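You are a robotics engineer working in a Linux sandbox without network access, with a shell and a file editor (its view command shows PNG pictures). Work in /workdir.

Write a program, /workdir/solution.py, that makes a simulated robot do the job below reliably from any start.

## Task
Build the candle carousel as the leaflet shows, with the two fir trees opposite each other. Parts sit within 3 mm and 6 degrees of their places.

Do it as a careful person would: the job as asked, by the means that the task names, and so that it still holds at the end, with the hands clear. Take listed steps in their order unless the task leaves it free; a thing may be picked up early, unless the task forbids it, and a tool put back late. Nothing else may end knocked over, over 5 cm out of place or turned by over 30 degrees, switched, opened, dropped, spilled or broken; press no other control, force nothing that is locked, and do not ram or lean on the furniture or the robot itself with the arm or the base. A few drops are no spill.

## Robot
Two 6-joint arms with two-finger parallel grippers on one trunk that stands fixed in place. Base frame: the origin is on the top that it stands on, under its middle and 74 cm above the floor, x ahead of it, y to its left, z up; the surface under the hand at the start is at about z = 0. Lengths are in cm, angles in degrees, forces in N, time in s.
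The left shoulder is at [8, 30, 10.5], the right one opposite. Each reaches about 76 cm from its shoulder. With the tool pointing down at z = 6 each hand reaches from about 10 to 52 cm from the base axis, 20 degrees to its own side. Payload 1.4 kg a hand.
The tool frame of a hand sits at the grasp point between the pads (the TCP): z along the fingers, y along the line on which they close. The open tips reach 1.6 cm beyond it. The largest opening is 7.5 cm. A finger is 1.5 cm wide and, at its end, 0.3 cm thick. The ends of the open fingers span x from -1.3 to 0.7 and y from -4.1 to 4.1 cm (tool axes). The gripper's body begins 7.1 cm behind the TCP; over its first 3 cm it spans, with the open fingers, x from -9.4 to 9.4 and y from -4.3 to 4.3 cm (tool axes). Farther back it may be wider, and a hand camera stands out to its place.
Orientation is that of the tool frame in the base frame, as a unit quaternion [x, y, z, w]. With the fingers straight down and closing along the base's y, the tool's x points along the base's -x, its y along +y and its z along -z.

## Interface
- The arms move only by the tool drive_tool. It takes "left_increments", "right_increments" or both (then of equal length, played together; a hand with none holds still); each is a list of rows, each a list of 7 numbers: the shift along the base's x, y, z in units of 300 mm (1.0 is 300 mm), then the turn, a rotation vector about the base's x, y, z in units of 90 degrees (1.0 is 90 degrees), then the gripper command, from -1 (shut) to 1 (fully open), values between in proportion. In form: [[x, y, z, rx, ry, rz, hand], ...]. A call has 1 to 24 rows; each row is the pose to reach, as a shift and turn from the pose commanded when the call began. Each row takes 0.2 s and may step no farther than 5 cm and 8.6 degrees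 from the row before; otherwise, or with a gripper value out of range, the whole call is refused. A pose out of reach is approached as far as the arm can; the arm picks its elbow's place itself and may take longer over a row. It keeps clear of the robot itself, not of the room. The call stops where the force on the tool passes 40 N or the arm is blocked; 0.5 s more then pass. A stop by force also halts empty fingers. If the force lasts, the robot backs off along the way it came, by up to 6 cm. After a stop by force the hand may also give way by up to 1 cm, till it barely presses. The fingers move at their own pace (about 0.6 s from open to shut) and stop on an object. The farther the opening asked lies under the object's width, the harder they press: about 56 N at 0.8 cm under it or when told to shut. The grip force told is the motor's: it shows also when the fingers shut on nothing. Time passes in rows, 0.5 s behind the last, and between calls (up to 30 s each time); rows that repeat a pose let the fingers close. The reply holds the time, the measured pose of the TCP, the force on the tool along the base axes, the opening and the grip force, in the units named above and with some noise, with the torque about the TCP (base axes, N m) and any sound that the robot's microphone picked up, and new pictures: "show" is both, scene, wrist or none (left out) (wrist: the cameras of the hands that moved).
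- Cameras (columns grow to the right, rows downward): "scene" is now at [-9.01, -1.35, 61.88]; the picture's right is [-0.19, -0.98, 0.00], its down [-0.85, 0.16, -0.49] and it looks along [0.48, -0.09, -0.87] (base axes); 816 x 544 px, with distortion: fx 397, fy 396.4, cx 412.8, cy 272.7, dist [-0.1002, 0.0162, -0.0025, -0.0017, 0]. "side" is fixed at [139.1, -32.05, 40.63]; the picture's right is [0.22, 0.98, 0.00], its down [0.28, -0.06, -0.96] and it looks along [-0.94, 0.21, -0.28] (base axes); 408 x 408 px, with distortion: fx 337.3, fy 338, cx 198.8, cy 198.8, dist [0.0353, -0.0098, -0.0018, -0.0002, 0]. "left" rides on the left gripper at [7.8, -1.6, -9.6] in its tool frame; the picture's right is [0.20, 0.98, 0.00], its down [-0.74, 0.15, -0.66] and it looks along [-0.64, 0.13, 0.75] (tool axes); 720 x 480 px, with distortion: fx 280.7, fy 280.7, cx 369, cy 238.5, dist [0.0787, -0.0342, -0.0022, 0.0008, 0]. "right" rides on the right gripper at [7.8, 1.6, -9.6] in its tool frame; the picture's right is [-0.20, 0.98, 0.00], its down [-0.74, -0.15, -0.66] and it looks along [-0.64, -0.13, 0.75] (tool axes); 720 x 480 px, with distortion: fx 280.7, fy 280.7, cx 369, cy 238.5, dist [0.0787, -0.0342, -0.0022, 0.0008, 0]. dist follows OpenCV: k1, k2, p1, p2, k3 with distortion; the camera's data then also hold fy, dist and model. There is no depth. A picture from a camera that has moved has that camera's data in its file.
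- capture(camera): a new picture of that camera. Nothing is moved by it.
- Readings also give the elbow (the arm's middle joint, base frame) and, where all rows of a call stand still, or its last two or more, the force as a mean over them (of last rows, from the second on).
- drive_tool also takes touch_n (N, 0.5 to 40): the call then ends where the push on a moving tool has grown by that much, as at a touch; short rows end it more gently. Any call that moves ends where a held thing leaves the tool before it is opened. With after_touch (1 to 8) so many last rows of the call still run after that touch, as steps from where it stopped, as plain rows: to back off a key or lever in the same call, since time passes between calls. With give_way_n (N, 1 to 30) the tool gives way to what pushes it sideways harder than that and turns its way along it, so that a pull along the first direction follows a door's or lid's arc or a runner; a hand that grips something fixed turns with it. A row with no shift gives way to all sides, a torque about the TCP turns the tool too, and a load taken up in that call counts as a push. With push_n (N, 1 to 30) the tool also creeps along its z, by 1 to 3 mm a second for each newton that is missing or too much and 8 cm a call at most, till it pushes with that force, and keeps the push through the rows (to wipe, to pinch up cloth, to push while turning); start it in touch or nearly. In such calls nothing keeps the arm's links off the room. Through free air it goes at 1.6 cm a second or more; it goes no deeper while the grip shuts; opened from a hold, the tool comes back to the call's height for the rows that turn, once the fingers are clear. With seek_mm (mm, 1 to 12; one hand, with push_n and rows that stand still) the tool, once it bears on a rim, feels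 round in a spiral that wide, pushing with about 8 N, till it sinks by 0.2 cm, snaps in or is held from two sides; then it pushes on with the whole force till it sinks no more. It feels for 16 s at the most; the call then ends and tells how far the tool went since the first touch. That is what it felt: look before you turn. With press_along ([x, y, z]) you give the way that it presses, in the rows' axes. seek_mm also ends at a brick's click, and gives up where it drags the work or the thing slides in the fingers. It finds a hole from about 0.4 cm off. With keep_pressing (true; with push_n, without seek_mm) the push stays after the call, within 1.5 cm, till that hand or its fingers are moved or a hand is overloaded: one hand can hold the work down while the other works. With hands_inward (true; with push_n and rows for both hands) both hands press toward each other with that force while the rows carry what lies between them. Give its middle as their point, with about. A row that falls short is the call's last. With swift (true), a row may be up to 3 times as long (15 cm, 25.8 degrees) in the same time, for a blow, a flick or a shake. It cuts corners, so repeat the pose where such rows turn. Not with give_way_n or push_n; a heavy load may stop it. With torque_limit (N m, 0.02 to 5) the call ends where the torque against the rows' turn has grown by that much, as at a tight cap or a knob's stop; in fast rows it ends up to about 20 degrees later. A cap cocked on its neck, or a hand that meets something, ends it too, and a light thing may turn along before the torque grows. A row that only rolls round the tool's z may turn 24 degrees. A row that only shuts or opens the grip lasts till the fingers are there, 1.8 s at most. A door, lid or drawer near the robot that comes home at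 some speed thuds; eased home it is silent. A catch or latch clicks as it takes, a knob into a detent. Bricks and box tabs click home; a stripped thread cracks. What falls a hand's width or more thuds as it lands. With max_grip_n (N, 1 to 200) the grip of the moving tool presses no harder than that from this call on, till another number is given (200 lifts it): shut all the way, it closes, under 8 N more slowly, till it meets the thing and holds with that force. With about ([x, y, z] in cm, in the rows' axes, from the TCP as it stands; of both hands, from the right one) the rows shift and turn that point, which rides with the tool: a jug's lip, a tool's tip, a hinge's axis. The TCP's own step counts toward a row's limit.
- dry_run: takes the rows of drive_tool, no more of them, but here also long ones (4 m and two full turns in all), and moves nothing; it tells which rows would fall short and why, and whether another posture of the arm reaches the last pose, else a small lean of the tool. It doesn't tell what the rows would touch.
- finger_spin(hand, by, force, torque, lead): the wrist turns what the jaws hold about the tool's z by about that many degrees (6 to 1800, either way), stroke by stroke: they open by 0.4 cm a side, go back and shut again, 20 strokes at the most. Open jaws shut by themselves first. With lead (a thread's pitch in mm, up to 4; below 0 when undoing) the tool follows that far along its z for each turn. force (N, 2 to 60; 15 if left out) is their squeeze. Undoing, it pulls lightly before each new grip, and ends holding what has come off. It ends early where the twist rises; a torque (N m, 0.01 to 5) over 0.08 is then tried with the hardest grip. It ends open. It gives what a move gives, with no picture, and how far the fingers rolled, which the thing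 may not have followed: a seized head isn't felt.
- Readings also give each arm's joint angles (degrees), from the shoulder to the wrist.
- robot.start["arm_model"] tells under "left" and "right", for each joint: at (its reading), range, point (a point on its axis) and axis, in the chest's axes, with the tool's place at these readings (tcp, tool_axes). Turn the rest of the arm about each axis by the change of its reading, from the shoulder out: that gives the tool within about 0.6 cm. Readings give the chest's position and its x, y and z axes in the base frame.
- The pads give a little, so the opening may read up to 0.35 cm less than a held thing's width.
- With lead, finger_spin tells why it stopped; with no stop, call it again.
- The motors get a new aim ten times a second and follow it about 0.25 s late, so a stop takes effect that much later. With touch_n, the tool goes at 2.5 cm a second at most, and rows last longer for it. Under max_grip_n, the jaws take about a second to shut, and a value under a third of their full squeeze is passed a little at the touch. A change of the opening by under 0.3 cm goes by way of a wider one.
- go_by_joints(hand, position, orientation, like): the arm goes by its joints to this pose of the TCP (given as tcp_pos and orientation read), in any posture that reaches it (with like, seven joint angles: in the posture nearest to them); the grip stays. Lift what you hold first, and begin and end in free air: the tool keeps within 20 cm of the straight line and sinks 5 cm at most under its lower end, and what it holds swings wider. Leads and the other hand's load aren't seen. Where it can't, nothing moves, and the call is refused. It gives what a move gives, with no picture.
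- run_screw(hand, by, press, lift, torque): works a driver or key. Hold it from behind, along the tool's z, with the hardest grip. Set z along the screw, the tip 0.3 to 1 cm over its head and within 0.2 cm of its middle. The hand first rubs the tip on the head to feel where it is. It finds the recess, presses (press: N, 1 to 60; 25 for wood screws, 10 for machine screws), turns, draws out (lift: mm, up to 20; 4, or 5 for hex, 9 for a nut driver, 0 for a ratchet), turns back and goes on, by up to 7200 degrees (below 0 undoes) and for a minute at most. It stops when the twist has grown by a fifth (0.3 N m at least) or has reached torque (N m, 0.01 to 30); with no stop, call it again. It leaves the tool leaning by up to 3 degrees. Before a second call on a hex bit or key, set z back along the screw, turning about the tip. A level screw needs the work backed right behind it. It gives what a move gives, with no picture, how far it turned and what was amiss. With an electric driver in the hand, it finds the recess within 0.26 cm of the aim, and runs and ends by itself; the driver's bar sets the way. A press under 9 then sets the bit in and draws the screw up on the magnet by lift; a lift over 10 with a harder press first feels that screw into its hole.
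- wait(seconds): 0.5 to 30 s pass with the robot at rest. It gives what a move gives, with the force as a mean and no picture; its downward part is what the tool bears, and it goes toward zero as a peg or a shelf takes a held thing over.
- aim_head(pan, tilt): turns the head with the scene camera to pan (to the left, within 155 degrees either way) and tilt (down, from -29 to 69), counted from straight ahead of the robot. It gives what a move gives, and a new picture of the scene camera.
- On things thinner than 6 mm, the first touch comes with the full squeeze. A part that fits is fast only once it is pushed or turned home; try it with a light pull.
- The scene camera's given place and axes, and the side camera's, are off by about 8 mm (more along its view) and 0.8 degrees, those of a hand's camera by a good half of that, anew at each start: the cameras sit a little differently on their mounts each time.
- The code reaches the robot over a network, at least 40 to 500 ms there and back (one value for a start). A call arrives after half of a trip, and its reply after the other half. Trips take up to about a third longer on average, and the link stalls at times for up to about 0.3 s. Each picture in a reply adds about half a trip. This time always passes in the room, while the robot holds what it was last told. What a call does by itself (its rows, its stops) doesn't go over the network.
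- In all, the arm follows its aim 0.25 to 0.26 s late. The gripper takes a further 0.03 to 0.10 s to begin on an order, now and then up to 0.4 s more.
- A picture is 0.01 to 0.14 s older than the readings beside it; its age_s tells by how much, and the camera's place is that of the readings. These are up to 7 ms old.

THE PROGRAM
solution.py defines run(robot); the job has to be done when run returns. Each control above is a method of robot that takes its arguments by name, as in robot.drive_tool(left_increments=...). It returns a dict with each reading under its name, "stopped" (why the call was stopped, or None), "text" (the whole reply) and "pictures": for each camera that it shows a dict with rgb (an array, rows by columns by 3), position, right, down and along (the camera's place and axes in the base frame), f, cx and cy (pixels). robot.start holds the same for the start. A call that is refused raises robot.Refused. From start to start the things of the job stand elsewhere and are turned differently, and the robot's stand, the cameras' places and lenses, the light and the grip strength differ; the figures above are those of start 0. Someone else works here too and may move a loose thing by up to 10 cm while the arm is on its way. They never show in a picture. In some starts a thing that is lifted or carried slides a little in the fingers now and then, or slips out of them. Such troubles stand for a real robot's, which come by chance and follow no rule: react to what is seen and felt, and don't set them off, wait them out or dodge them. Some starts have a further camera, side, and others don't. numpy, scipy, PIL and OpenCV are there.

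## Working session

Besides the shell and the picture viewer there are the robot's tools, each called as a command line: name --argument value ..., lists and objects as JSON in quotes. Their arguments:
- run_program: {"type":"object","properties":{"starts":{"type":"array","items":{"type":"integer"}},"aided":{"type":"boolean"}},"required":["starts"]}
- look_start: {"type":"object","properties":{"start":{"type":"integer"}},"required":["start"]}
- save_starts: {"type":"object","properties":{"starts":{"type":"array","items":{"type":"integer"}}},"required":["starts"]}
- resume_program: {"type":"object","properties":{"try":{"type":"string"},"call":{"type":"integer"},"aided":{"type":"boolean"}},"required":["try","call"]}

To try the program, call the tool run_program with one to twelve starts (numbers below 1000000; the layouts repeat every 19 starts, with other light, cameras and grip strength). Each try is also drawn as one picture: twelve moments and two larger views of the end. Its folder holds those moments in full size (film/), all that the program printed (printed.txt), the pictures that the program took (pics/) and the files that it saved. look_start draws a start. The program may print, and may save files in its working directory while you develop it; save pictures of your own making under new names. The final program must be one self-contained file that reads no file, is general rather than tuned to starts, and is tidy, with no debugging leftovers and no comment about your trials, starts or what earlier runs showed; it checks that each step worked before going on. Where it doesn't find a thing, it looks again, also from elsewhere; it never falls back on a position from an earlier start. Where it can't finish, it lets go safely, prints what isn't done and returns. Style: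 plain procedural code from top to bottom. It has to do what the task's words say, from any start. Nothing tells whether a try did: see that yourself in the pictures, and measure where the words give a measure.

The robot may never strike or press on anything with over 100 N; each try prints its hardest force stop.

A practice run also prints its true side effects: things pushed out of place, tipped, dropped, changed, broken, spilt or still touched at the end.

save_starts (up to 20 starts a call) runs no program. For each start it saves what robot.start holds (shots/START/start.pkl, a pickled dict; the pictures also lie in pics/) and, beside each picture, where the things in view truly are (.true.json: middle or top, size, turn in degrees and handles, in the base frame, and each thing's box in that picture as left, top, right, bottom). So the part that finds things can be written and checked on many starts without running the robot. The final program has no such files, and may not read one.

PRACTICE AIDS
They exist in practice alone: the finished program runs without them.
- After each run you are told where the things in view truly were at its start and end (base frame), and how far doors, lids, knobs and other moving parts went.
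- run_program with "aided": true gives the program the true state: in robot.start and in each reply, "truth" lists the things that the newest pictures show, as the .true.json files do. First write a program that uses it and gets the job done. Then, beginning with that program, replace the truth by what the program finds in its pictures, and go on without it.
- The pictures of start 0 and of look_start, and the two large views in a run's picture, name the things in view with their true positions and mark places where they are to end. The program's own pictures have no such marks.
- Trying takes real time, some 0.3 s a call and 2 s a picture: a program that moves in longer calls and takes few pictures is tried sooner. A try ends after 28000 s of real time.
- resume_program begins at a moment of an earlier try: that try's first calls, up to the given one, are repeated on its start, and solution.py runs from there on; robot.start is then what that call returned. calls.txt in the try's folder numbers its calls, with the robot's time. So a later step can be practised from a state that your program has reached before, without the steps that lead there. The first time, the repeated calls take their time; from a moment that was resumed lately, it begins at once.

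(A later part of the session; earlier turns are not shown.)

```bash
cd /workdir && cat src/a_geom.py src/c_vision.py
```

```text
from types import SimpleNamespace

import cv2
import numpy as np
from scipy.spatial import ConvexHull
from scipy.spatial.transform import Rotation

UP = np.array([0.0, 0.0, 1.0])


# ---------------------------------------------------------------- poses

def pose(place=(0, 0, 0), rotation=np.eye(3)):
    T = np.eye(4)
    T[:3, :3], T[:3, 3] = rotation, place
    return T


def turned(vector):
    """Rotation matrix of a rotation vector in radians."""
    return cv2.Rodrigues(np.array(vector, float))[0]


def turn_of(rotation):
    return Rotation.from_matrix(rotation[:3, :3]).as_rotvec()


def about_z(degrees, place=(0, 0, 0)):
    return pose(place, turned(UP * np.radians(degrees)))


def inverse(T):
    return pose(-T[:3, :3].T @ T[:3, 3], T[:3, :3].T)


def apply(T, points):
    return np.asarray(points, float) @ T[:3, :3].T + T[:3, 3]


def length(v):
    return np.sqrt((np.asarray(v) ** 2).sum(-1))


def unit(v):
    return v / (length(v)[..., None] + 1e-12)


def bearing(v):
    return np.degrees(np.arctan2(v[1], v[0]))


def wrap(degrees, period=360):
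    return (degrees + period / 2) % period - period / 2


def lean(T):
    """Angle in degrees between a pose's z axis and the vertical."""
    return np.degrees(np.arccos(np.clip(T[2, 2], -1, 1)))


# ---------------------------------------------------------------- shapes

UNKNOWN, FELT, TREE, WALNUT, PINE, OAK, BRASS, RED, WHITE, STEEL, BLACK, HOLE = range(12)


def lathe(stuff, profile, at=(0, 0)):
    """A turned surface. The profile runs outward, up and inward in (radius, height);
    a third entry changes the material from that point on."""
    bands = []
    for a, b in zip(profile, profile[1:]):
        stuff = a[2] if len(a) > 2 else stuff
        bands.append([*at, a[0], a[1], b[0], b[1], stuff])
    bands = np.array(bands, float)
    run = unit(bands[:, 4:6] - bands[:, 2:4])
    out = np.c_[run[:, 1], -run[:, 0]]
    corner_out = unit(np.r_[out[:1], out] + np.r_[out, out[-1:]])
    rings = [[*at, p[0], p[1], *n] for p, n in zip(profile, corner_out) if p[0] > 0]
    return dict(bands=bands, rings=np.array(rings))


def block(stuff, corners):
    """The convex solid round these corners."""
    corners = np.array(corners, float)
    hull = ConvexHull(corners)
    lines = []
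    for i, triangle in enumerate(hull.simplices):
        for k, j in enumerate(hull.neighbors[i]):
            n, m = hull.equations[i, :3], hull.equations[j, :3]
            if i < j and n @ m < 0.9999:
                a, b = sorted(np.delete(triangle, k))
                lines.append((a, b, np.r_[corners[a], corners[b], unit(n + m)]))
    planes = hull.equations[np.unique(hull.equations.round(4) + 0.0, axis=0, return_index=True)[1]]
    return dict(blocks=[(planes, stuff)], lines=np.array([line[2] for line in sorted(lines, key=lambda l: l[:2])]))


def box(stuff, xs, ys, zs, T=np.eye(4)):
    return block(stuff, apply(T, [(x, y, z) for x in xs for y in ys for z in zs]))


def shape(*pieces):
    s = SimpleNamespace(blocks=[b for p in pieces for b in p.get("blocks", [])])
    for key, width in (("bands", 7), ("rings", 6), ("lines", 9)):
        setattr(s, key, np.vstack([p.get(key, np.zeros((0, width))) for p in pieces]))
    reach = s.rings[:, 2:3] * [1, 1, 0]
    ends = np.vstack([s.rings[:, [0, 1, 3]] + reach, s.rings[:, [0, 1, 3]] - reach,
                      s.bands[:, [0, 1, 5]], s.lines[:, :3], s.lines[:, 3:6]])
    s.low, s.high = ends.min(0), ends.max(0)
    return s


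def node(name, form=None, parent=None, T=np.eye(4)):
    """A thing or a camera, with its pose T in the frame of whatever carries it."""
    return SimpleNamespace(name=name, form=form, parent=parent, T=T.copy())


def world(n):
    return n.T if n.parent is None else world(n.parent) @ n.T


def place(n):
    return world(n)[:3, 3]


def rides_on(n, carrier):
    return n is not None and (n is carrier or rides_on(n.parent, carrier))


def attach(n, parent, T=None):
    """Hang n on another carrier, at the world pose T (by default where it is)."""
    T = world(n) if T is None else T
    n.parent, n.T = parent, T if parent is None else inverse(world(parent)) @ T


def hit_bands(bands, eye, rays):
    """Distance along every ray to every band of a turned surface."""
    x, y, r0, z0, r1, z1 = bands[:, :6].T
    ex, ey, dx, dy, dz = eye[0] - x, eye[1] - y, rays[:, :1], rays[:, 1:2], rays[:, 2:]
    flat = np.abs(z1 - z0) < 1e-3
    slope = (r1 - r0) / np.where(flat, 1, z1 - z0)
    radius = r0 + slope * (eye[2] - z0)
    a = dx * dx + dy * dy - (slope * dz) ** 2
    b = ex * dx + ey * dy - radius * slope * dz
    with np.errstate(invalid="ignore", divide="ignore"):
        root = np.sqrt(b * b - a * (ex * ex + ey * ey - radius * radius))
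        t = np.where(flat, (z0 - eye[2]) / dz, (-b - np.sign(z1 - z0) * root) / a)
        along = np.where(flat, (np.hypot(ex + t * dx, ey + t * dy) - r0) / (r1 - r0),
                         (eye[2] + t * dz - z0) / (z1 - z0))
        return np.where((t > 0) & (along >= 0) & (along <= 1), t, np.inf)


def cast(things, eye, rays):
    """What the rays from eye meet first: distance, material, surface normal and index of the thing."""
    far, stuff = np.full(len(rays), np.inf), np.zeros(len(rays), int)
    normal, owner = np.zeros((len(rays), 3)), np.full(len(rays), -1)
    for index, thing in enumerate(things):
        T, form = world(thing), thing.form
        e, d = apply(inverse(T), eye), rays @ T[:3, :3] + 1e-12
        a, b = (form.low - 0.01 - e) / d, (form.high + 0.01 - e) / d
        ids = np.flatnonzero(np.maximum(np.minimum(a, b).max(1), 0) < np.maximum(a, b).min(1))
        if not len(ids):
            continue
        d, hits = d[ids], []
        if len(form.bands):
            t = hit_bands(form.bands, e, d)
            band, t = form.bands[t.argmin(1)], t.min(1)
            out = unit(e[:2] + np.minimum(t, 1e3)[:, None] * d[:, :2] - band[:, :2])
            hits.append((t, band[:, 6], unit(np.c_[out * (band[:, 5:6] - band[:, 3:4]), band[:, 2] - band[:, 4]])))
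        for planes, material in form.blocks:
            speed = d @ planes[:, :3].T
            t = -(planes[:, :3] @ e + planes[:, 3]) / np.where(speed == 0, 1e-12, speed)
            enter, leave = np.where(speed < 0, t, -np.inf), np.where(speed >= 0, t, np.inf).min(1)
            t = enter.max(1)
            hits.append((np.where((t > 0) & (t < leave), t, np.inf), np.full(len(t), material),
                         planes[enter.argmax(1), :3]))
        for t, material, n in hits:
            won = t < far[ids]
            k = ids[won]
            far[k], stuff[k], normal[k], owner[k] = t[won], material[won], n[won] @ T[:3, :3].T, index
    return far, stuff, normal, owner


def spread(counts):
    """For curves with so many samples each: every sample's curve and its share of the way along."""
    curve = np.repeat(np.arange(len(counts)), counts)
    return curve, (np.arange(len(curve)) - (np.cumsum(counts) - counts)[curve] + 0.5) / counts[curve]


def outline(form, eye, step):
    """Samples of a shape's creases and silhouette as seen from eye: points, tangents, outward normals."""
    x, y, r0, z0, r1, z1 = form.bands[:, :6].T
    out = unit(np.c_[z1 - z0, r0 - r1])
    cosine = (out[:, 0] * r0 + out[:, 1] * (z0 - eye[2])) / (out[:, 0] * np.hypot(eye[0] - x, eye[1] - y) + 1e-9)
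    lines = [form.lines]
    for side in (-1, 1):
        angle = np.arctan2(eye[1] - y, eye[0] - x) + side * np.arccos(np.clip(cosine, -1, 1))
        c, s = np.cos(angle), np.sin(angle)
        lines.append(np.c_[x + r0 * c, y + r0 * s, z0, x + r1 * c, y + r1 * s, z1,
                           out[:, 0] * c, out[:, 0] * s, out[:, 1]][(np.abs(cosine) < 1) & (out[:, 0] > 0)])
    lines = np.vstack(lines)
    way = lines[:, 3:6] - lines[:, :3]
    i, share = spread(np.round(length(way) / step).astype(int))
    j, angle = spread(np.round(2 * np.pi * form.rings[:, 2] / step).astype(int))
    ring, c, s = form.rings[j].T, np.cos(2 * np.pi * angle), np.sin(2 * np.pi * angle)
    return (np.r_[lines[i, :3] + share[:, None] * way[i], np.c_[ring[0] + ring[2] * c, ring[1] + ring[2] * s, ring[3]]],
            np.r_[unit(way)[i], np.c_[-s, c, 0 * c]],
            np.r_[lines[i, 6:], np.c_[ring[4] * c, ring[4] * s, ring[5]]])


# ---------------------------------------------------------------- pictures

# Typical colours of each material; any brightness and any blend of two neighbours counts.
COLOURS = {
    FELT: [(62, 122, 96), (85, 128, 108)],
    TREE: [(35, 95, 45), (50, 105, 62)],
    WALNUT: [(150, 78, 45), (160, 100, 72), (185, 140, 128)],
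    PINE: [(170, 140, 90), (245, 225, 190)],
    OAK: [(135, 90, 50), (180, 140, 100)],
    BRASS: [(120, 60, 14), (150, 120, 35), (255, 240, 130)],
    RED: [(150, 25, 25), (165, 55, 55)],
    WHITE: [(195, 200, 210), (200, 198, 195)],
    STEEL: [(120, 125, 132), (130, 120, 112)],
    BLACK: [(40, 42, 46), (42, 40, 38)],
    HOLE: [(45, 22, 10), (20, 18, 16)],
}
BRIGHTNESS = {WHITE: (70, 255), PINE: (55, 255), BLACK: (0, 80), HOLE: (0, 65)}


def colour_table():
    """How well every colour, in steps of 8, fits every material (0 to 1)."""
    rgb = np.mgrid[4:256:8, 4:256:8, 4:256:8].reshape(3, -1).T.astype(float)
    table = np.ones((HOLE + 1, len(rgb)), np.float32)
    for stuff, colours in COLOURS.items():
        blends = unit(np.vstack([np.linspace(a, b, 6) for a, b in zip(colours, colours[1:])]))
        off = np.sqrt(np.maximum((rgb ** 2).sum(1) - (rgb @ blends.T).max(1) ** 2, 0)) / (length(rgb) + 50)
        low, high = BRIGHTNESS.get(stuff, (12, 255))
        beyond = np.maximum(0, np.maximum(low - rgb.mean(1), rgb.mean(1) - high))
        table[stuff] = np.exp(-0.5 * (off / 0.06) ** 2 - 0.5 * (beyond / 18) ** 2)
    return table


COLOUR_FIT = colour_table()


def colour_code(rgb):
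    c = np.clip(rgb, 0, 255).astype(np.int32) >> 3
    return c[..., 0] * 1024 + c[..., 1] * 32 + c[..., 2]


def camera_pose(picture):
    axes = np.array([picture["right"], picture["down"], picture["along"]]).T
    return pose(picture["position"], Rotation.from_matrix(axes).as_matrix())


def view_of(picture, camera):
    """A picture made ready for measuring; camera is the node that took it."""
    return SimpleNamespace(
        camera=camera, rgb=cv2.GaussianBlur(np.asarray(picture["rgb"], np.float32), (0, 0), 0.7),
        focal=np.array([picture["f"], picture.get("fy", picture["f"])]),
        centre=np.array([picture["cx"], picture["cy"]]), dist=np.array(picture.get("dist", np.zeros(5)), float))


def project(view, points):
    """Pixels of world points; those behind or far beside the camera land far outside."""
    p = apply(inverse(world(view.camera)), points)
    x, y = p[..., 0] / np.maximum(p[..., 2], 1e-3), p[..., 1] / np.maximum(p[..., 2], 1e-3)
    k1, k2, p1, p2, k3 = view.dist
    rr = np.minimum(x * x + y * y, 2.8)
    gain = 1 + rr * (k1 + rr * (k2 + rr * k3))
    uv = np.stack([x * gain + 2 * p1 * x * y + p2 * (rr + 2 * x * x),
                   y * gain + p1 * (rr + 2 * y * y) + 2 * p2 * x * y], -1)
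    return np.where((rr < 2.8)[..., None], uv * view.focal + view.centre, -1e4)


def in_picture(view, pixels, border=3):
    return ((pixels > border) & (pixels < np.array(view.rgb.shape[1::-1]) - 1 - border)).all(-1)


def colours_at(view, pixels):
    return cv2.remap(view.rgb, pixels.astype(np.float32), None, cv2.INTER_LINEAR, borderMode=cv2.BORDER_REPLICATE)


# ---------------------------------------------------------------- fitting shapes to edges

def expected_edges(view, targets, things, spacing=4.0):
    """The edges of the targets that the view should show, with the material on either side."""
    eye, rows = place(view.camera), []
    for index, thing in enumerate(targets):
        T, form = world(thing), thing.form
        e = apply(inverse(T), eye)
        distance = max(length(e - np.clip(e, form.low, form.high)) + 3, getattr(form, "coarse", 0))
        p, t, n = outline(form, e, spacing * distance / view.focal[0])
        rows.append(np.c_[apply(T, p), t @ T[:3, :3].T, n @ T[:3, :3].T, p, np.full(len(p), index), np.arange(len(p))])
    rows = np.vstack(rows)
    rows = rows[in_picture(view, project(view, rows[:, :3]))]
    lifted = rows[:, :3] + 0.02 * rows[:, 6:9] - eye
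    rows = rows[cast(things, eye, unit(lifted))[0] > length(lifted) - 0.1]
    sight = rows[:, :3] - eye
    across = np.cross(unit(sight), rows[:, 3:6])
    aside = unit(across) * 1.5 / view.focal[0]
    (far0, stuff0, normal0, _), (far1, stuff1, normal1, _) = (
        cast(things, eye, unit(unit(sight) + side * aside)) for side in (-1, 1))
    apart = np.abs(np.minimum(far0, 1e3) - np.minimum(far1, 1e3)) > 0.8
    weight = np.where(stuff0 != stuff1, 1.0, 0.5 * (apart | ((normal0 * normal1).sum(1) < 0.6)))
    keep = (weight > 0) & (length(across) > 0.3) & (stuff0 + stuff1 > 0)
    rows, across = rows[keep], unit(across[keep])
    pixels = project(view, rows[:, :3])
    along = unit(project(view, rows[:, :3] + 0.01 * rows[:, 3:6]) - pixels)
    normal = np.c_[-along[:, 1], along[:, 0]]
    normal *= np.sign(((project(view, rows[:, :3] + 0.01 * across) - pixels) * normal).sum(1))[:, None]
    return SimpleNamespace(view=view, targets=targets, local=rows[:, 9:12], owner=rows[:, 12].astype(int),
                           serial=rows[:, 13].astype(int), pixels=pixels, normal=normal,
                           weight=weight[keep], sides=(stuff0[keep], stuff1[keep]))


def score_edges(edges, reach):
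    """For every expected edge, how much the picture looks like it at each offset along its normal."""
    step = 0.5 if reach <= 6 else 1.0
    one, two = int(1 / step), int(2 / step)
    offsets = np.arange(-reach - 2, reach + 2 + step / 2, step)
    edges.offsets = offsets[two:-two]
    if not len(edges.pixels):
        edges.score = np.zeros((0, len(edges.offsets)))
        return
    line = edges.pixels[:, None] + offsets[:, None] * edges.normal[:, None]
    along = edges.normal[:, None, ::-1] * [1.2, -1.2]
    rgb = sum(colours_at(edges.view, line + k * along) for k in (-1, 0, 1)) / 3
    jump = rgb[:, two + one:len(offsets) - one] - rgb[:, one:-two - one]
    grey = jump.mean(2)
    edges.slope = np.sqrt(grey ** 2 + 2 * ((jump - grey[..., None]) ** 2).sum(2))
    contrast = edges.slope / (rgb[:, two:-two].mean(2) + 30)
    code = colour_code(rgb)
    fits = [0.15 + 0.85 * COLOUR_FIT[stuff[:, None], part]
            for stuff, part in zip(edges.sides, (code[:, :-2 * two], code[:, 2 * two:]))]
    edges.score = contrast ** 2 / (contrast ** 2 + 0.15 ** 2) * fits[0] * fits[1] * in_picture(edges.view, line[:, two:-two], 1)


def edge_points(edges):
    poses = np.array([world(thing) for thing in edges.targets])[edges.owner]
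    return np.einsum("nij,nj->ni", poses[:, :3, :3], edges.local) + poses[:, :3, 3]


def freedom(n, shift=0.0, turn=0.0, frame=np.eye(4)):
    """How far the node may be off (cm and degrees, one number or one per axis of a frame fixed in it)."""
    sigma = np.r_[np.ones(3) * shift, np.radians(np.ones(3) * turn)]
    return SimpleNamespace(node=n, frame=frame, basis=np.diag(sigma)[:, sigma > 0], used=np.zeros((sigma > 0).sum()))


def edge_motion(edges, freedoms):
    """Each edge's present offset along its normal, and how the freedoms change it."""
    points = edge_points(edges)
    pixels = project(edges.view, points)
    slope = np.stack([((project(edges.view, points + d) - pixels) * edges.normal).sum(1) for d in np.eye(3) * 1e-3], 1) / 1e-3
    columns = []
    for free in freedoms:
        T = world(free.node) @ free.frame
        sign = np.array([rides_on(t, free.node) for t in edges.targets])[edges.owner] * 1.0
        sign -= rides_on(edges.view.camera, free.node)
        columns.append(sign[:, None] * np.c_[slope @ T[:3, :3], np.cross(points - T[:3, 3], slope) @ T[:3, :3]] @ free.basis)
    return ((pixels - edges.pixels) * edges.normal).sum(1), np.hstack(columns)


def shift_nodes(freedoms, change):
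    for free in freedoms:
        part, change = change[:len(free.used)], change[len(free.used):]
        twist = free.basis @ part
        free.node.T = free.node.T @ free.frame @ pose(twist[:3], turned(twist[3:])) @ inverse(free.frame)
        free.used = free.used + part


def edge_peaks(edges):
    """Offsets and scores of the local maxima of contrast along each normal."""
    left, middle, right = edges.slope[:, :-2], edges.slope[:, 1:-1], edges.slope[:, 2:]
    peak = (middle >= left) & (middle > right)
    fraction = np.where(peak, 0.5 * (right - left) / np.maximum(2 * middle - left - right, 1e-6), 0)
    return edges.offsets[1:-1] + fraction * (edges.offsets[1] - edges.offsets[0]), peak * edges.score[:, 1:-1]


def match_edges(edges, now, width):
    """Softly pair every expected edge with the picture's edges: its miss and the weight of that."""
    if not len(now):
        return now, now
    offset, score = edge_peaks(edges)
    miss = offset - now[:, None]
    chance = score * np.exp(-0.5 * (miss / width) ** 2)
    total = chance.sum(1)
    return (chance * miss).sum(1) / (total + 1e-9), edges.weight * total / (total + 0.25)


def search(all_edges, freedoms, tries=1500):
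    """Try many poses within the freedoms, ever closer round the best, and go to the best."""
    now, motion = (np.concatenate(part) for part in zip(*(edge_motion(e, freedoms) for e in all_edges)))
    score = np.vstack([e.score * e.weight[:, None] for e in all_edges]).astype(np.float32)
    pick = np.arange(0, len(now), 1 + len(now) // 500)
    if not len(pick):
        return
    score, now, motion = score[pick], now[pick], motion[pick]
    offsets, rng = all_edges[0].offsets, np.random.default_rng(0)
    step, used = offsets[1] - offsets[0], np.concatenate([free.used for free in freedoms])
    gains, axes = np.linalg.eigh(motion.T @ motion / len(now))
    gains = np.sqrt(np.maximum(gains, 1e-9))
    best, radius = np.zeros((1, len(used))), offsets[-1] / 2
    while radius > 0.7:
        jitter = rng.normal(size=(tries, len(used))) * np.minimum(1.2, radius / gains) @ axes.T
        trials = np.r_[best, best[np.arange(tries) % len(best)] + jitter]
        soft = cv2.GaussianBlur(score, (0, 1), max(0.7, radius / 5) / step)
        soft = np.pad(soft - soft.mean(1, keepdims=True), ((0, 0), (1, 1)))
        index = np.clip(np.rint((now + trials @ motion.T - offsets[0]) / step) + 1, 0, len(offsets) + 1).astype(int)
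        merit = soft[np.arange(len(now)), index].mean(1) - 0.0015 * ((trials + used) ** 2).sum(1)
        best, radius = trials[np.argsort(-merit)[:12]], radius * 0.55
    shift_nodes(freedoms, best[0])


def fit(views, targets, things, freedoms, reach=0):
    """Move the free nodes till the targets' edges lie on the pictures' edges. With a reach (pixels)
    a wide search comes first. Returns the edges, each with how well it was found."""
    def gather(reach):
        found = [expected_edges(view, targets, things) for view in views]
        for edges in found:
            score_edges(edges, reach)
        return found

    while reach >= 5:
        search(gather(reach), freedoms)
        reach = reach // 3
    for widths in ((2.5, 2.0, 1.5, 1.2), (1.2, 1.0, 0.8, 0.8, 0.8)):
        all_edges = gather(6 if widths[0] > 2 else 4)
        for width in widths:
            used = np.concatenate([free.used for free in freedoms])
            H, g = np.eye(len(used)), -used
            for edges in all_edges:
                now, motion = edge_motion(edges, freedoms)
                edges.miss, edges.found = match_edges(edges, now, width)
                H, g = H + motion.T * edges.found @ motion, g + motion.T @ (edges.found * edges.miss)
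            shift_nodes(freedoms, np.linalg.solve(H, g))
    return all_edges


def support(all_edges, thing):
    """The share of a thing's expected edges that were found, and how many were expected."""
    found = expected = 0.0
    for edges in all_edges:
        mine = np.array([target is thing for target in edges.targets])[edges.owner]
        found, expected = found + edges.found[mine].sum(), expected + edges.weight[mine].sum()
    return found / max(expected, 1e-9), expected
```

```bash
cd /workdir && cat w/dev.py w/models.py w/kin.py w/explib.py; cat w/P.json
```

```text
import json,pickle,glob,os,time
for f in ['/workdir/src/a_geom.py','/workdir/src/c_vision.py','/workdir/w/models.py']: exec(open(f).read())
np.set_printoptions(suppress=True,linewidth=170,precision=3)
def loadpic(path):
    c=json.load(open(path[:-4]+'.json')); c['rgb']=cv2.imread(path)[:,:,::-1].copy(); return c
def draw(view,all_edges,path=None,sc=2,box=None,flip=False):
    a=cv2.resize((255*(view.rgb[:,:,::-1]/255)**.8).astype(np.uint8),None,fx=sc,fy=sc,interpolation=cv2.INTER_CUBIC)
    for e in all_edges:
        if e.view is not view or not len(e.owner): continue
        px=(project(view,edge_points(e))+.5)*sc-.5; f=getattr(e,'found',e.weight)/e.weight
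        for p,w in zip(px,f): cv2.circle(a,tuple(np.rint(p*8).astype(int)),7,(0,255,255) if w>.4 else (255,0,255),-1,cv2.LINE_AA,3)
    if box: a=a[box[1]*sc:box[3]*sc,box[0]*sc:box[2]*sc]
    if flip: a=a[::-1,::-1]
    if path: cv2.imwrite(path,a)
    return a
def tile(ims,cols,path):
    H=max(a.shape[0] for a in ims);W=max(a.shape[1] for a in ims)
    o=np.zeros(((len(ims)+cols-1)//cols*H,cols*W,3),np.uint8)
    for i,a in enumerate(ims): o[i//cols*H:i//cols*H+a.shape[0],i%cols*W:i%cols*W+a.shape[1]]=a
    cv2.imwrite(path,o)
# parametric models for measuring
P=dict(
 matL=37.8,matW=16.2,matB=.15,
 bR=9.6,bH=1.9,bC=.2,bB=.2,cupD=7.6,cupF=1.5,cupFH=.08,cupR=1.0,cupH=3.3,cupI=.85,cupI2=.75,cupC=.1,
 socD=6.8,socR=1.2,socH=3.2,socI=.65,socI2=.55,socC=.1,beR=.9,beH=4.1,beI=.5,beI2=.33,beC=.17,
 tR=4.7,tZ0=2.0,tZ1=2.5,pegD=3.1,pegR=.3,pegH=3.4,slR=.75,slZ=9.0,slZ2=9.5,spR=.3,spZ=17.1,stR=2.5,stH=1.5,
 cR=.7,cZ=6.0,cZ2=6.6,crR=1.3,crH=1.1,crI=.85,
 pR=.75,pR2=.9,pZ0=1.2,pZ1=12.7,pT=.48,prR=1.3,prH=1.4,
 xL=8.4,xW=1.2,xH=1.2,xD=6.8,xR=.55,xC=.38,
 hR=3.1,hH=2.8,hK=.7,hKZ=4.4,hKR=.35,hD=2.2,hS=.33,
 fR=1.0,fH=.9,t1R=1.15,t1Z=2.4,t1r=.65,t2R=.95,t2Z=3.8,t2r=.45,t3R=.7,
 s1R=1.12,s1Z=1.9,s2R=.8,s2Z=3.5,shR=.55,shB=.8,shZ=4.2,
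 mR=1.0,mH=1.1,mS=.65,mZ=2.6,mC=1.25,
 vS=.4,vX0=-.5,vX1=3.2,vZ0=1.0,vZ1=1.8,vbZ=1.4,vbA=30,vb0=2.9,vbW0=.55,vb1=7.8,vbW1=2.3,vb2=9.2,vbW2=1.7,vb3=9.7,vbT=.1,
 rL=9.5,rX0=-1.0,rX1=2.2,rH=1.4,
)
P.update(matL=37.9,matW=16.4,beH=3.7,cupH=3.3,socH=3.2,tZ0=1.7,tZ1=2.25,pegH=3.15,pegR=.33,cZ=6.1,cZ2=6.8,crR=1.3,crH=1.0,
 pR=.7,pR3=.78,pa=1.9,pb=2.4,pbr=.62,pc=2.85,pcr=.85,pd=3.5,pZ0=1.2,pZ1=12.7,prH=1.2,hH=2.4,hKZ=4.2,hK=.75,
 fR=1.05,fH=1.0,t1Z=2.5,t2R=1.0,t2Z=3.9,t3R=.78,s1Z=2.0,s1h=1.15,s2Z=3.55,s2h=.8,shZ=4.3,mR=1.05,mH=1.0,mS=.7,mZ=2.8,mZ2=1.6,
 vS=.45,vX0=-.5,vX1=3.6,vZ0=1.0,vZ1=1.9,rX0=-1.5,rX1=2.8,rH=1.4,rL=9.0)
if os.path.exists('/workdir/w/P.json'): P.update(json.load(open('/workdir/w/P.json')))
def ball(r,z,a0=-90,a1=90,n=7,h=None):
    return [(max(0,r*np.cos(a)) if abs(abs(a)-np.pi/2)>1e-6 else 0,z+(h or r)*np.sin(a)) for a in np.radians(np.linspace(a0,a1,n))]
def forms(P):
    p=SimpleNamespace(**P);F={}
    ring=lambda d,angles:[(d*np.cos(a),d*np.sin(a)) for a in np.radians(angles)]
    F['mat']=shape(box(FELT,(-p.matL+p.matB,p.matL-p.matB),(-p.matW+p.matB,p.matW-p.matB),(-.1,0)),box(OAK,(-p.matL,p.matL),(-p.matW,p.matW),(-.7,-.1)));F['mat'].coarse=50
    F['base']=shape(lathe(WALNUT,[(0,p.bZ0),(p.bR-p.bB,p.bZ0),(p.bR,p.bZ1),(p.bR,p.bZ2),(p.bR-p.bC,p.bH),(0,p.bH)]),
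      *[lathe(BRASS,[(p.cupF,p.bH+p.cupFH),(p.cupR,p.bH+p.cupFH),(p.cupR,p.cupH),(p.cupI,p.cupH),(p.cupI2,p.cupH-p.cupC,HOLE),(p.cupI2,p.bH+.1),(0,p.bH+.1)],a) for a in ring(p.cupD,[45,135,225,315])],
      *[lathe(WALNUT,[(p.socR,p.bH),(p.socR,p.socH),(p.socI,p.socH),(p.socI2,p.socH-p.socC,HOLE),(p.socI2,p.bH+.1),(0,p.bH+.1)],a) for a in ring(p.socD,[0,180])],
      lathe(BRASS,[(p.beR,p.bH),(p.beR,p.beH),(p.beI,p.beH),(p.beI2,p.beH-p.beC,HOLE),(p.beI2,p.bH+.1),(0,p.bH+.1)]))
    F['turntable']=shape(lathe(STEEL,[(0,0),(p.spR,0),(p.spR,p.tZ0,WHITE),(p.tR,p.tZ0),(p.tR,p.tZ1),(p.slR,p.tZ1,PINE),(p.slR,p.slZ),(p.spR,p.slZ2,STEEL),(p.spR,p.spZ),(0,p.spZ)]),
      *[lathe(PINE,[(p.pegR,p.tZ1),(p.pegR,p.pegH),(0,p.pegH)],a) for a in ring(p.pegD,[45,135,225,315])])
    F['stand']=shape(lathe(OAK,[(p.stR,0),(p.stR,p.stH),(0,p.stH)]))
    F['candle']=shape(lathe(RED,[(0,0),(p.cR,0),(p.cR,p.cZ),(.1,p.cZ2),(0,p.cZ2)]))
    F['cring']=shape(lathe(OAK,[(p.crR,0),(p.crR,p.crH),(p.crI,p.crH),(p.crI,0.01)]))
    half=[(0,0),(p.pT,0),(p.pT,p.pZ0),(p.pR2,p.pZ0),(p.pR2,p.pa),(p.pbr,p.pb),(p.pcr,p.pc),(p.pR,p.pd)]
    F['pillar']=shape(lathe(PINE,half+[(p.pR3,6.95)]+[(r,13.9-z) for r,z in half[::-1]]))
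    F['pring']=shape(lathe(OAK,[(p.prR,0),(p.prR,p.prH),(.6,p.prH)]))
    F['crossbar']=shape(box(WALNUT,(-p.xL,p.xL),(-p.xW,p.xW),(0,p.xH)),*[lathe(HOLE,[(r,p.xH+.005),(0,p.xH+.005)],(x,0)) for x,r in((-p.xD,p.xR),(0,p.xC),(p.xD,p.xR))])
    F['hub']=shape(lathe(WALNUT,[(0,0),(p.hR,0),(p.hR,p.hH),(p.hK,p.hH),(p.hK,p.hKZ),(p.hKR,4.9),(0,4.9)]),*[box(HOLE,(p.hD-p.hS,p.hD+p.hS),(-p.hS,p.hS),(p.hH-.5,p.hH+.005),about_z(a)) for a in range(0,360,60)])
    F['tree']=shape(lathe(PINE,[(0,0),(p.fR,0),(p.fR,p.fH,TREE),(p.t1R,p.fH),(p.t1r,p.t1Z),(p.t2R,p.t1Z),(p.t2r,p.t2Z),(p.t3R,p.t2Z),(0,5.6)]))
    F['snowman']=shape(lathe(PINE,[(0,0),(p.fR,0),(p.fR,p.fH),(.3,p.fH)]),lathe(WHITE,ball(p.s1R,p.s1Z,h=p.s1h)),lathe(WHITE,ball(p.s2R,p.s2Z,h=p.s2h)),lathe(BLACK,[(0,p.shZ),(p.shB,p.shZ),(p.shB,p.shZ+.12),(p.shR,p.shZ+.12),(p.shR,5.3),(0,5.3)]))
    F['toadstool']=shape(lathe(WHITE,[(0,0),(p.mR,0),(p.mR,p.mH),(p.mS,p.mZ2),(p.mS,p.mZ),(p.mC,p.mZ)]),lathe(RED,ball(p.mC,p.mZ,0,90,5,4.2-p.mZ)))
    Tb=pose((0,0,p.vbZ),turned([np.radians(p.vbA),0,0]))
    out=[(p.vb0,p.vbW0),(p.vb1,p.vbW1),(p.vb2,p.vbW2),(p.vb3,0),(p.vb2,-p.vbW2),(p.vb1,-p.vbW1),(p.vb0,-p.vbW0)]
    F['vane']=shape(box(PINE,(p.vX0,p.vX1),(-p.vS,p.vS),(p.vZ0,p.vZ1)),block(PINE,apply(Tb,[(x,y,z) for x,y in out for z in(-p.vbT,p.vbT)])),box(PINE,(-.28,.28),(-.28,.28),(0,p.vZ0)))
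    F['rack']=shape(box(OAK,(p.rX0,p.rX1),(-p.rL,p.rL),(0,p.rH)))
    return F
def layout(F):
    N=[];add=lambda n,x,y,z=.7,a=135:N.append(node(n,F[n],None,about_z(a,(x,y,z))))
    add('mat',42.6,-7.9);add('base',41,-9.9);add('turntable',23.3,-2.8);add('stand',23.3,-2.8)
    add('tree',35.4,7.1);add('tree',31.5,11);add('snowman',27.6,14.8);add('toadstool',23.7,18.7)
    for x,y in[(40.7,12.4),(36.8,16.3),(32.9,20.2),(29,24)]: add('candle',x,y);add('cring',x,y)
    for x,y in[(15.6,2.8),(11.3,7.1)]: add('pillar',x,y,.9);add('pring',x,y)
    add('crossbar',24.4,8.8);add('hub',59,-7.4)
    for o in(0,10.2):
        for k in(-1,0,1): add('vane',67.55+3.25+4.95*k-o,-20.85+3.25-4.95*k-o,1.1,-135)
        add('rack',67.55+3.25-o,-20.85+3.25-o,.7,-135)
    return N

FP=dict(z0=1.6,x0=.35,y0=.25,z1=.3,x1=.75,y1=.45,z2=-3.,x2=1.5,y2=1.0,z3=-5.5,x3=2.7,y3=2.0,z4=-7.1,x4=3.2,y4=2.6)
def finger_form(FP):
    L=[[(s*FP[f'x{i}'],y,FP[f'z{i}']) for s in(-1,1) for y in(0,FP[f'y{i}'])] for i in range(5)]
    return shape(block(BLACK,L[0]+L[1]),block(BLACK,L[1]+L[2]),block(BLACK,L[2]+L[3]),block(BLACK,L[3]+L[4]))
BODY=shape(box(BLACK,(-4.3,4.3),(-7,7),(-10,-7.1)))
def mount(h):
    s=1 if h=='right' else -1
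    A=np.array([[-.2*s,.98,0],[-.74,-.15*s,-.66],[-.64,-.13*s,.75]]).T
    return pose((7.8,1.6*s,-9.6),Rotation.from_matrix(A).as_matrix())
def hand_nodes(h,Ttool,gap,M=None):
    H=node(h,BODY,None,Ttool);FF=finger_form(FP)
    return H,node('cam',None,H,mount(h) if M is None else M),[node('f',FF,H,pose((0,gap/2,0))),node('f',FF,H,about_z(180,(0,-gap/2,0)))]
def run_pics(D):
    "wrist pictures of a run, with the readings before them"
    L=pickle.load(open(D+'/log.pkl','rb'));files=sorted(f for f in glob.glob(D+'/pics/*.png') if not os.path.basename(f).startswith('000'))
    out=[];st=None;k=0
    for l in L:
        if 'right_tcp_pos' in l: st=l
        if l['tag'].startswith('snap'):
            c=l['tag'].split()[1];f=files[k];k+=1
            assert f.endswith(c+'.png'),(f,c)
            if c in('left','right'): out.append(SimpleNamespace(h=c,file=f,q=np.array(st[c+'_joint angles'])[[0,1,3,4,5,6]],gap=st[c+'_finger_gap'],st=st,T=pose(st[c+'_tcp_pos'],Rotation.from_quat(st[c+'_orientation']).as_matrix())))
    return out
import numpy as np
from scipy.spatial.transform import Rotation as Rot
JI=[0,1,3,4,5,6]
class Arm:
    def __init__(s,m,chest=(0,0,10.5)):
        s.at=np.array(m['at'])[JI]; s.rng=np.array(m['range'])[JI]
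        s.p=np.array(m['point'])[JI]+chest; a=np.array(m['axis'])[JI]; s.a=a/np.linalg.norm(a,axis=1)[:,None]
        s.t=np.array(m['tcp'])+chest; s.R=Rot.from_matrix(np.array(m['tool_axes']).T).as_matrix()
    def fk(s,q,full=False):
        R=np.eye(3);t=np.zeros(3);P=[];A=[]
        for i in range(6):
            P.append(R@s.p[i]+t);A.append(R@s.a[i])
            r=Rot.from_rotvec(s.a[i]*np.radians(q[i]-s.at[i])).as_matrix()
            t=t+R@(s.p[i]-r@s.p[i]);R=R@r
        if full: return R@s.t+t,R@s.R,np.array(P),np.array(A)
        return R@s.t+t,R@s.R
    def jac(s,q):
        p,R,P,A=s.fk(q,True)
        return np.vstack([np.cross(A,p-P).T,A.T])
    def ik(s,p,R,q=None):
        q=np.array(s.at if q is None else q,float)
        for it in range(100):
            p0,R0=s.fk(q); e=np.r_[p-p0,20*Rot.from_matrix(R@R0.T).as_rotvec()]
            if np.linalg.norm(e)<1e-3: break
            J=s.jac(q);J[3:]*=20
            d=np.degrees(J.T@np.linalg.solve(J@J.T+0.5*np.eye(6),e))
            d*=min(1,15/np.abs(d).max())
            q=np.clip(q+d,s.rng[:,0],s.rng[:,1])
        return q,np.linalg.norm(e)
DOWN=np.diag([-1.,1,-1])
def ori(yaw,pitch=0,roll=0):
    "yaw about z; pitch>0 lifts fingers forward"
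    return Rot.from_euler('ZYX',[yaw,-pitch,roll],degrees=True).as_matrix()@DOWN
import numpy as np, pickle, os, time
from scipy.spatial.transform import Rotation as Rot
DOWN=np.diag([-1.,1,-1])
def ori(yaw,pitch=0,roll=0,spin=0):
    return Rot.from_euler('ZYX',[yaw,-pitch,roll],degrees=True).as_matrix()@DOWN@Rot.from_euler('z',spin,degrees=True).as_matrix()
S={}; LOG=[]
def note(r,tag):
    S['r']=r
    LOG.append(dict({k:v for k,v in r.items() if k not in('pictures',)},tag=tag,cmd={h:(S[h][0].copy(),S[h][1].copy()) for h in('left','right')}))
    return r
def init(robot):
    S['robot']=robot; r=robot.start
    for h in('left','right'):
        S[h]=[np.array(r[h+'_tcp_pos']),Rot.from_quat(r[h+'_orientation']).as_matrix(),1.0]
    note(r,'start')
def meas(h):
    r=S['r']; return np.array(r[h+'_tcp_pos']),Rot.from_quat(r[h+'_orientation']).as_matrix()
def move(h,p=None,R=None,g=None,step=3.,hold=1,tag='',**kw):
    p0,R0,g0=S[h]; p=p0 if p is None else np.array(p,float); R=R0 if R is None else R; g=g0 if g is None else g
    dp=p-p0; rv=Rot.from_matrix(R@R0.T).as_rotvec()
    n=int(max(1,np.ceil(np.linalg.norm(dp)/step),np.ceil(np.degrees(np.linalg.norm(rv))/8)))
    if n+hold>24:
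        move(h,p0+dp/2,Rot.from_rotvec(rv/2).as_matrix()@R0,g,step,0,tag,**kw); return move(h,p,R,g,step,hold,tag,**kw)
    rows=[list(dp*min(1,k/n)/30)+list(np.degrees(rv)*min(1,k/n)/90)+[g] for k in range(1,n+1+hold)]
    r=S['robot'].drive_tool(**{h+'_increments':[[float(x) for x in w] for w in rows]},**dict(dict(show='none'),**kw))
    S[h]=[p,R,g]; note(r,tag)
    m,Rm=meas(h)
    print(tag,h,'t',r['time_s'],'cmd',p.round(2),'err',(m-p).round(2),np.degrees(Rot.from_matrix(Rm@R.T).as_rotvec()).round(1),'F',r[h+'_contact_force'],'q',r[h+'_joint angles'],r['stopped'])
    return r
def snap(c,tag=''):
    r=S['robot'].capture(camera=c)
    LOG.append(dict({k:v for k,v in r.items() if k!='pictures'},tag='snap '+c+' '+tag,cam={k:v for k,v in r['pictures'][c].items() if k!='rgb'}))
    return r['pictures'][c]
def done():
    pickle.dump(LOG,open('log.pkl','wb'))
import sys; sys.path.insert(0,'/workdir/w')
from kin import Arm
ARM={}
def arms():
    for h in('left','right'): ARM[h]=Arm(S['robot'].start['arm_model'][h])
def jq(h): return np.array(S['r'][h+'_joint angles'])[[0,1,3,4,5,6]]
def rows_to(h,poses,g=None,tag="",quiet=True,**kw):
    p0,R0,g0=S[h]; g=g0 if g is None else g
    rows=[[float(x) for x in list((p-p0)/30)+list(np.degrees(Rot.from_matrix(R@R0.T).as_rotvec())/90)+[g]] for p,R in poses]
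    r=S['robot'].drive_tool(**{h+'_increments':rows},**dict(dict(show='none'),**kw))
    S[h]=[poses[-1][0],poses[-1][1],g]; note(r,tag)
    m,Rm=meas(h); p,R=poses[-1]
    if not quiet: print(tag,h,'t',r['time_s'],'cmd',p.round(2),'err',(m-p).round(2),np.degrees(Rot.from_matrix(Rm@R.T).as_rotvec()).round(1),'F',r[h+'_contact_force'],'q',r[h+'_joint angles'],r['stopped'], 'SHORT' if 'out of reach' in r['text'] else '')
    return r
def jmove(h,p,R,g=None,tag='',**kw):
    A=ARM[h]; q0,_=A.ik(S[h][0],S[h][1],jq(h)); q1,e=A.ik(np.array(p,float),R,q0)
    if e>.05 or q1[3]>86.5: print('UNREACHABLE',tag,p,q1.round()); return None
    n=1
    while True:
        P=[A.fk(q0+(q1-q0)*k/n) for k in range(n+1)]
        if all(np.linalg.norm(a[0]-b[0])<3 and Rot.from_matrix(a[1]@b[1].T).magnitude()<.13 for a,b in zip(P,P[1:])): break
        n+=1
    P=P[1:]+[P[-1]]
    for i in range(0,len(P),24): r=rows_to(h,P[i:i+24],g,tag,**kw)
    return r
{"matL": 37.744138366124105, "matW": 16.279414781780233, "matB": 0.0007304538129604278, "bR": 9.6, "bH": 2.378674277030713, "bC": 0.24345593628566936, "bB": 0.15662018644852604, "cupD": 7.583295274879228, "cupF": 1.4779928728265312, "cupFH": 0.18577944761034007, "cupR": 1.015227163411708, "cupH": 3.8293622699771914, "cupI": 0.9283833088196258, "cupI2": 0.7134384455308991, "cupC": 0.1679601858216604, "socD": 6.783347968100362, "socR": 1.1260992771792504, "socH": 3.754556586871192, "socI": 0.5172786317419709, "socI2": 0.5182062728199232, "socC": 0.02268290853636204, "beR": 0.8710559194527616, "beH": 4.087769431230877, "beI": 0.49757828486691213, "beI2": 0.33043367516192557, "beC": 0.20183458746593347, "tR": 4.7, "tZ0": 1.9874814813674897, "tZ1": 2.4802513094225764, "pegD": 3.1026833825087965, "pegR": 0.28290838072450486, "pegH": 3.204630250153728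, "slR": 0.7477725585714791, "slZ": 9.139680148574007, "slZ2": 9.727980972493713, "spR": 0.3075011500712075, "spZ": 17.09999998403741, "stR": 2.349376727783939, "stH": 1.4999990093283435, "cR": 0.7, "cZ": 6.357660931377321, "cZ2": 7.073154517500557, "crR": 1.2893789322907363, "crH": 1.1462920195953947, "crI": 0.8084801877197312, "pR": 0.6870295707876863, "pR2": 0.897225554059448, "pZ0": 1.2042484162039957, "pZ1": 12.7, "pT": 0.48768721546563537, "prR": 1.2860992060378276, "prH": 1.3484535346512296, "xL": 8.4, "xW": 1.2, "xH": 1.2, "xD": 6.802106784556839, "xR": 0.5342952225536456, "xC": 0.33290319523229195, "hR": 3.1, "hH": 2.5448451587674086, "hK": 0.7927892927017784, "hKZ": 4.314276860551754, "hKR": 0.37497233721197754, "hD": 2.2532158288255175, "hS": 0.3129332681244097, "fR": 1.0809759072324854, "fH": 1.0911115796539654, "t1R": 1.2233659783476816, "t1Z": 2.5707414239344772, "t1r": 0.7219128935545395, "t2R": 1.0139894319709792, "t2Z": 3.9161565239054696, "t2r": 0.4709848151573788, "t3R": 0.7862723732694796, "s1R": 1.1874321318494958, "s1Z": 1.8444200764501175, "s2R": 0.8708602377081434, "s2Z": 3.505233313992568, "shR": 0.5558964380068224, "shB": 0.8455453261815092, "shZ": 4.270749630959837, "mR": 1.0899795883939742, "mH": 0.9443060050298008, "mS": 0.7454474316695766, "mZ": 2.7504254299233697, "mC": 1.2772328063504375, "vS": 0.5778803241661719, "vX0": -0.46961289100946485, "vX1": 3.6896781930603577, "vZ0": 0.9411709097216647, "vZ1": 2.0678533750436014, "vbZ": 1.5519744041229917, "vbA": 28.83206726154794, "vb0": 3.177531254264518, "vbW0": 0.9186559863602434, "vb1": 7.885323689402616, "vbW1": 2.322161410526004, "vb2": 9.121551634206726, "vbW2": 1.7041700983727621, "vb3": 9.714735738797788, "vbT": 2.9671736187694523e-06, "rL": 9.016859231077419, "rX0": -1.1165955513198431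, "rX1": 2.972277119337841, "rH": 1.3758854807734544, "pR3": 0.7602268108765897, "pa": 1.7901363187045998, "pb": 2.267840659109342, "pbr": 0.6646222852459583, "pc": 2.7945460953169796, "pcr": 0.8713192304031915, "pd": 3.330245919227028, "s1h": 1.4619007370336574, "s2h": 0.9387199716783066, "mZ2": 1.4933702793880659, "bZ0": 0.6859412352946302, "bZ1": 0.9553781611197361, "bZ2": 1.6150672826810715}
```

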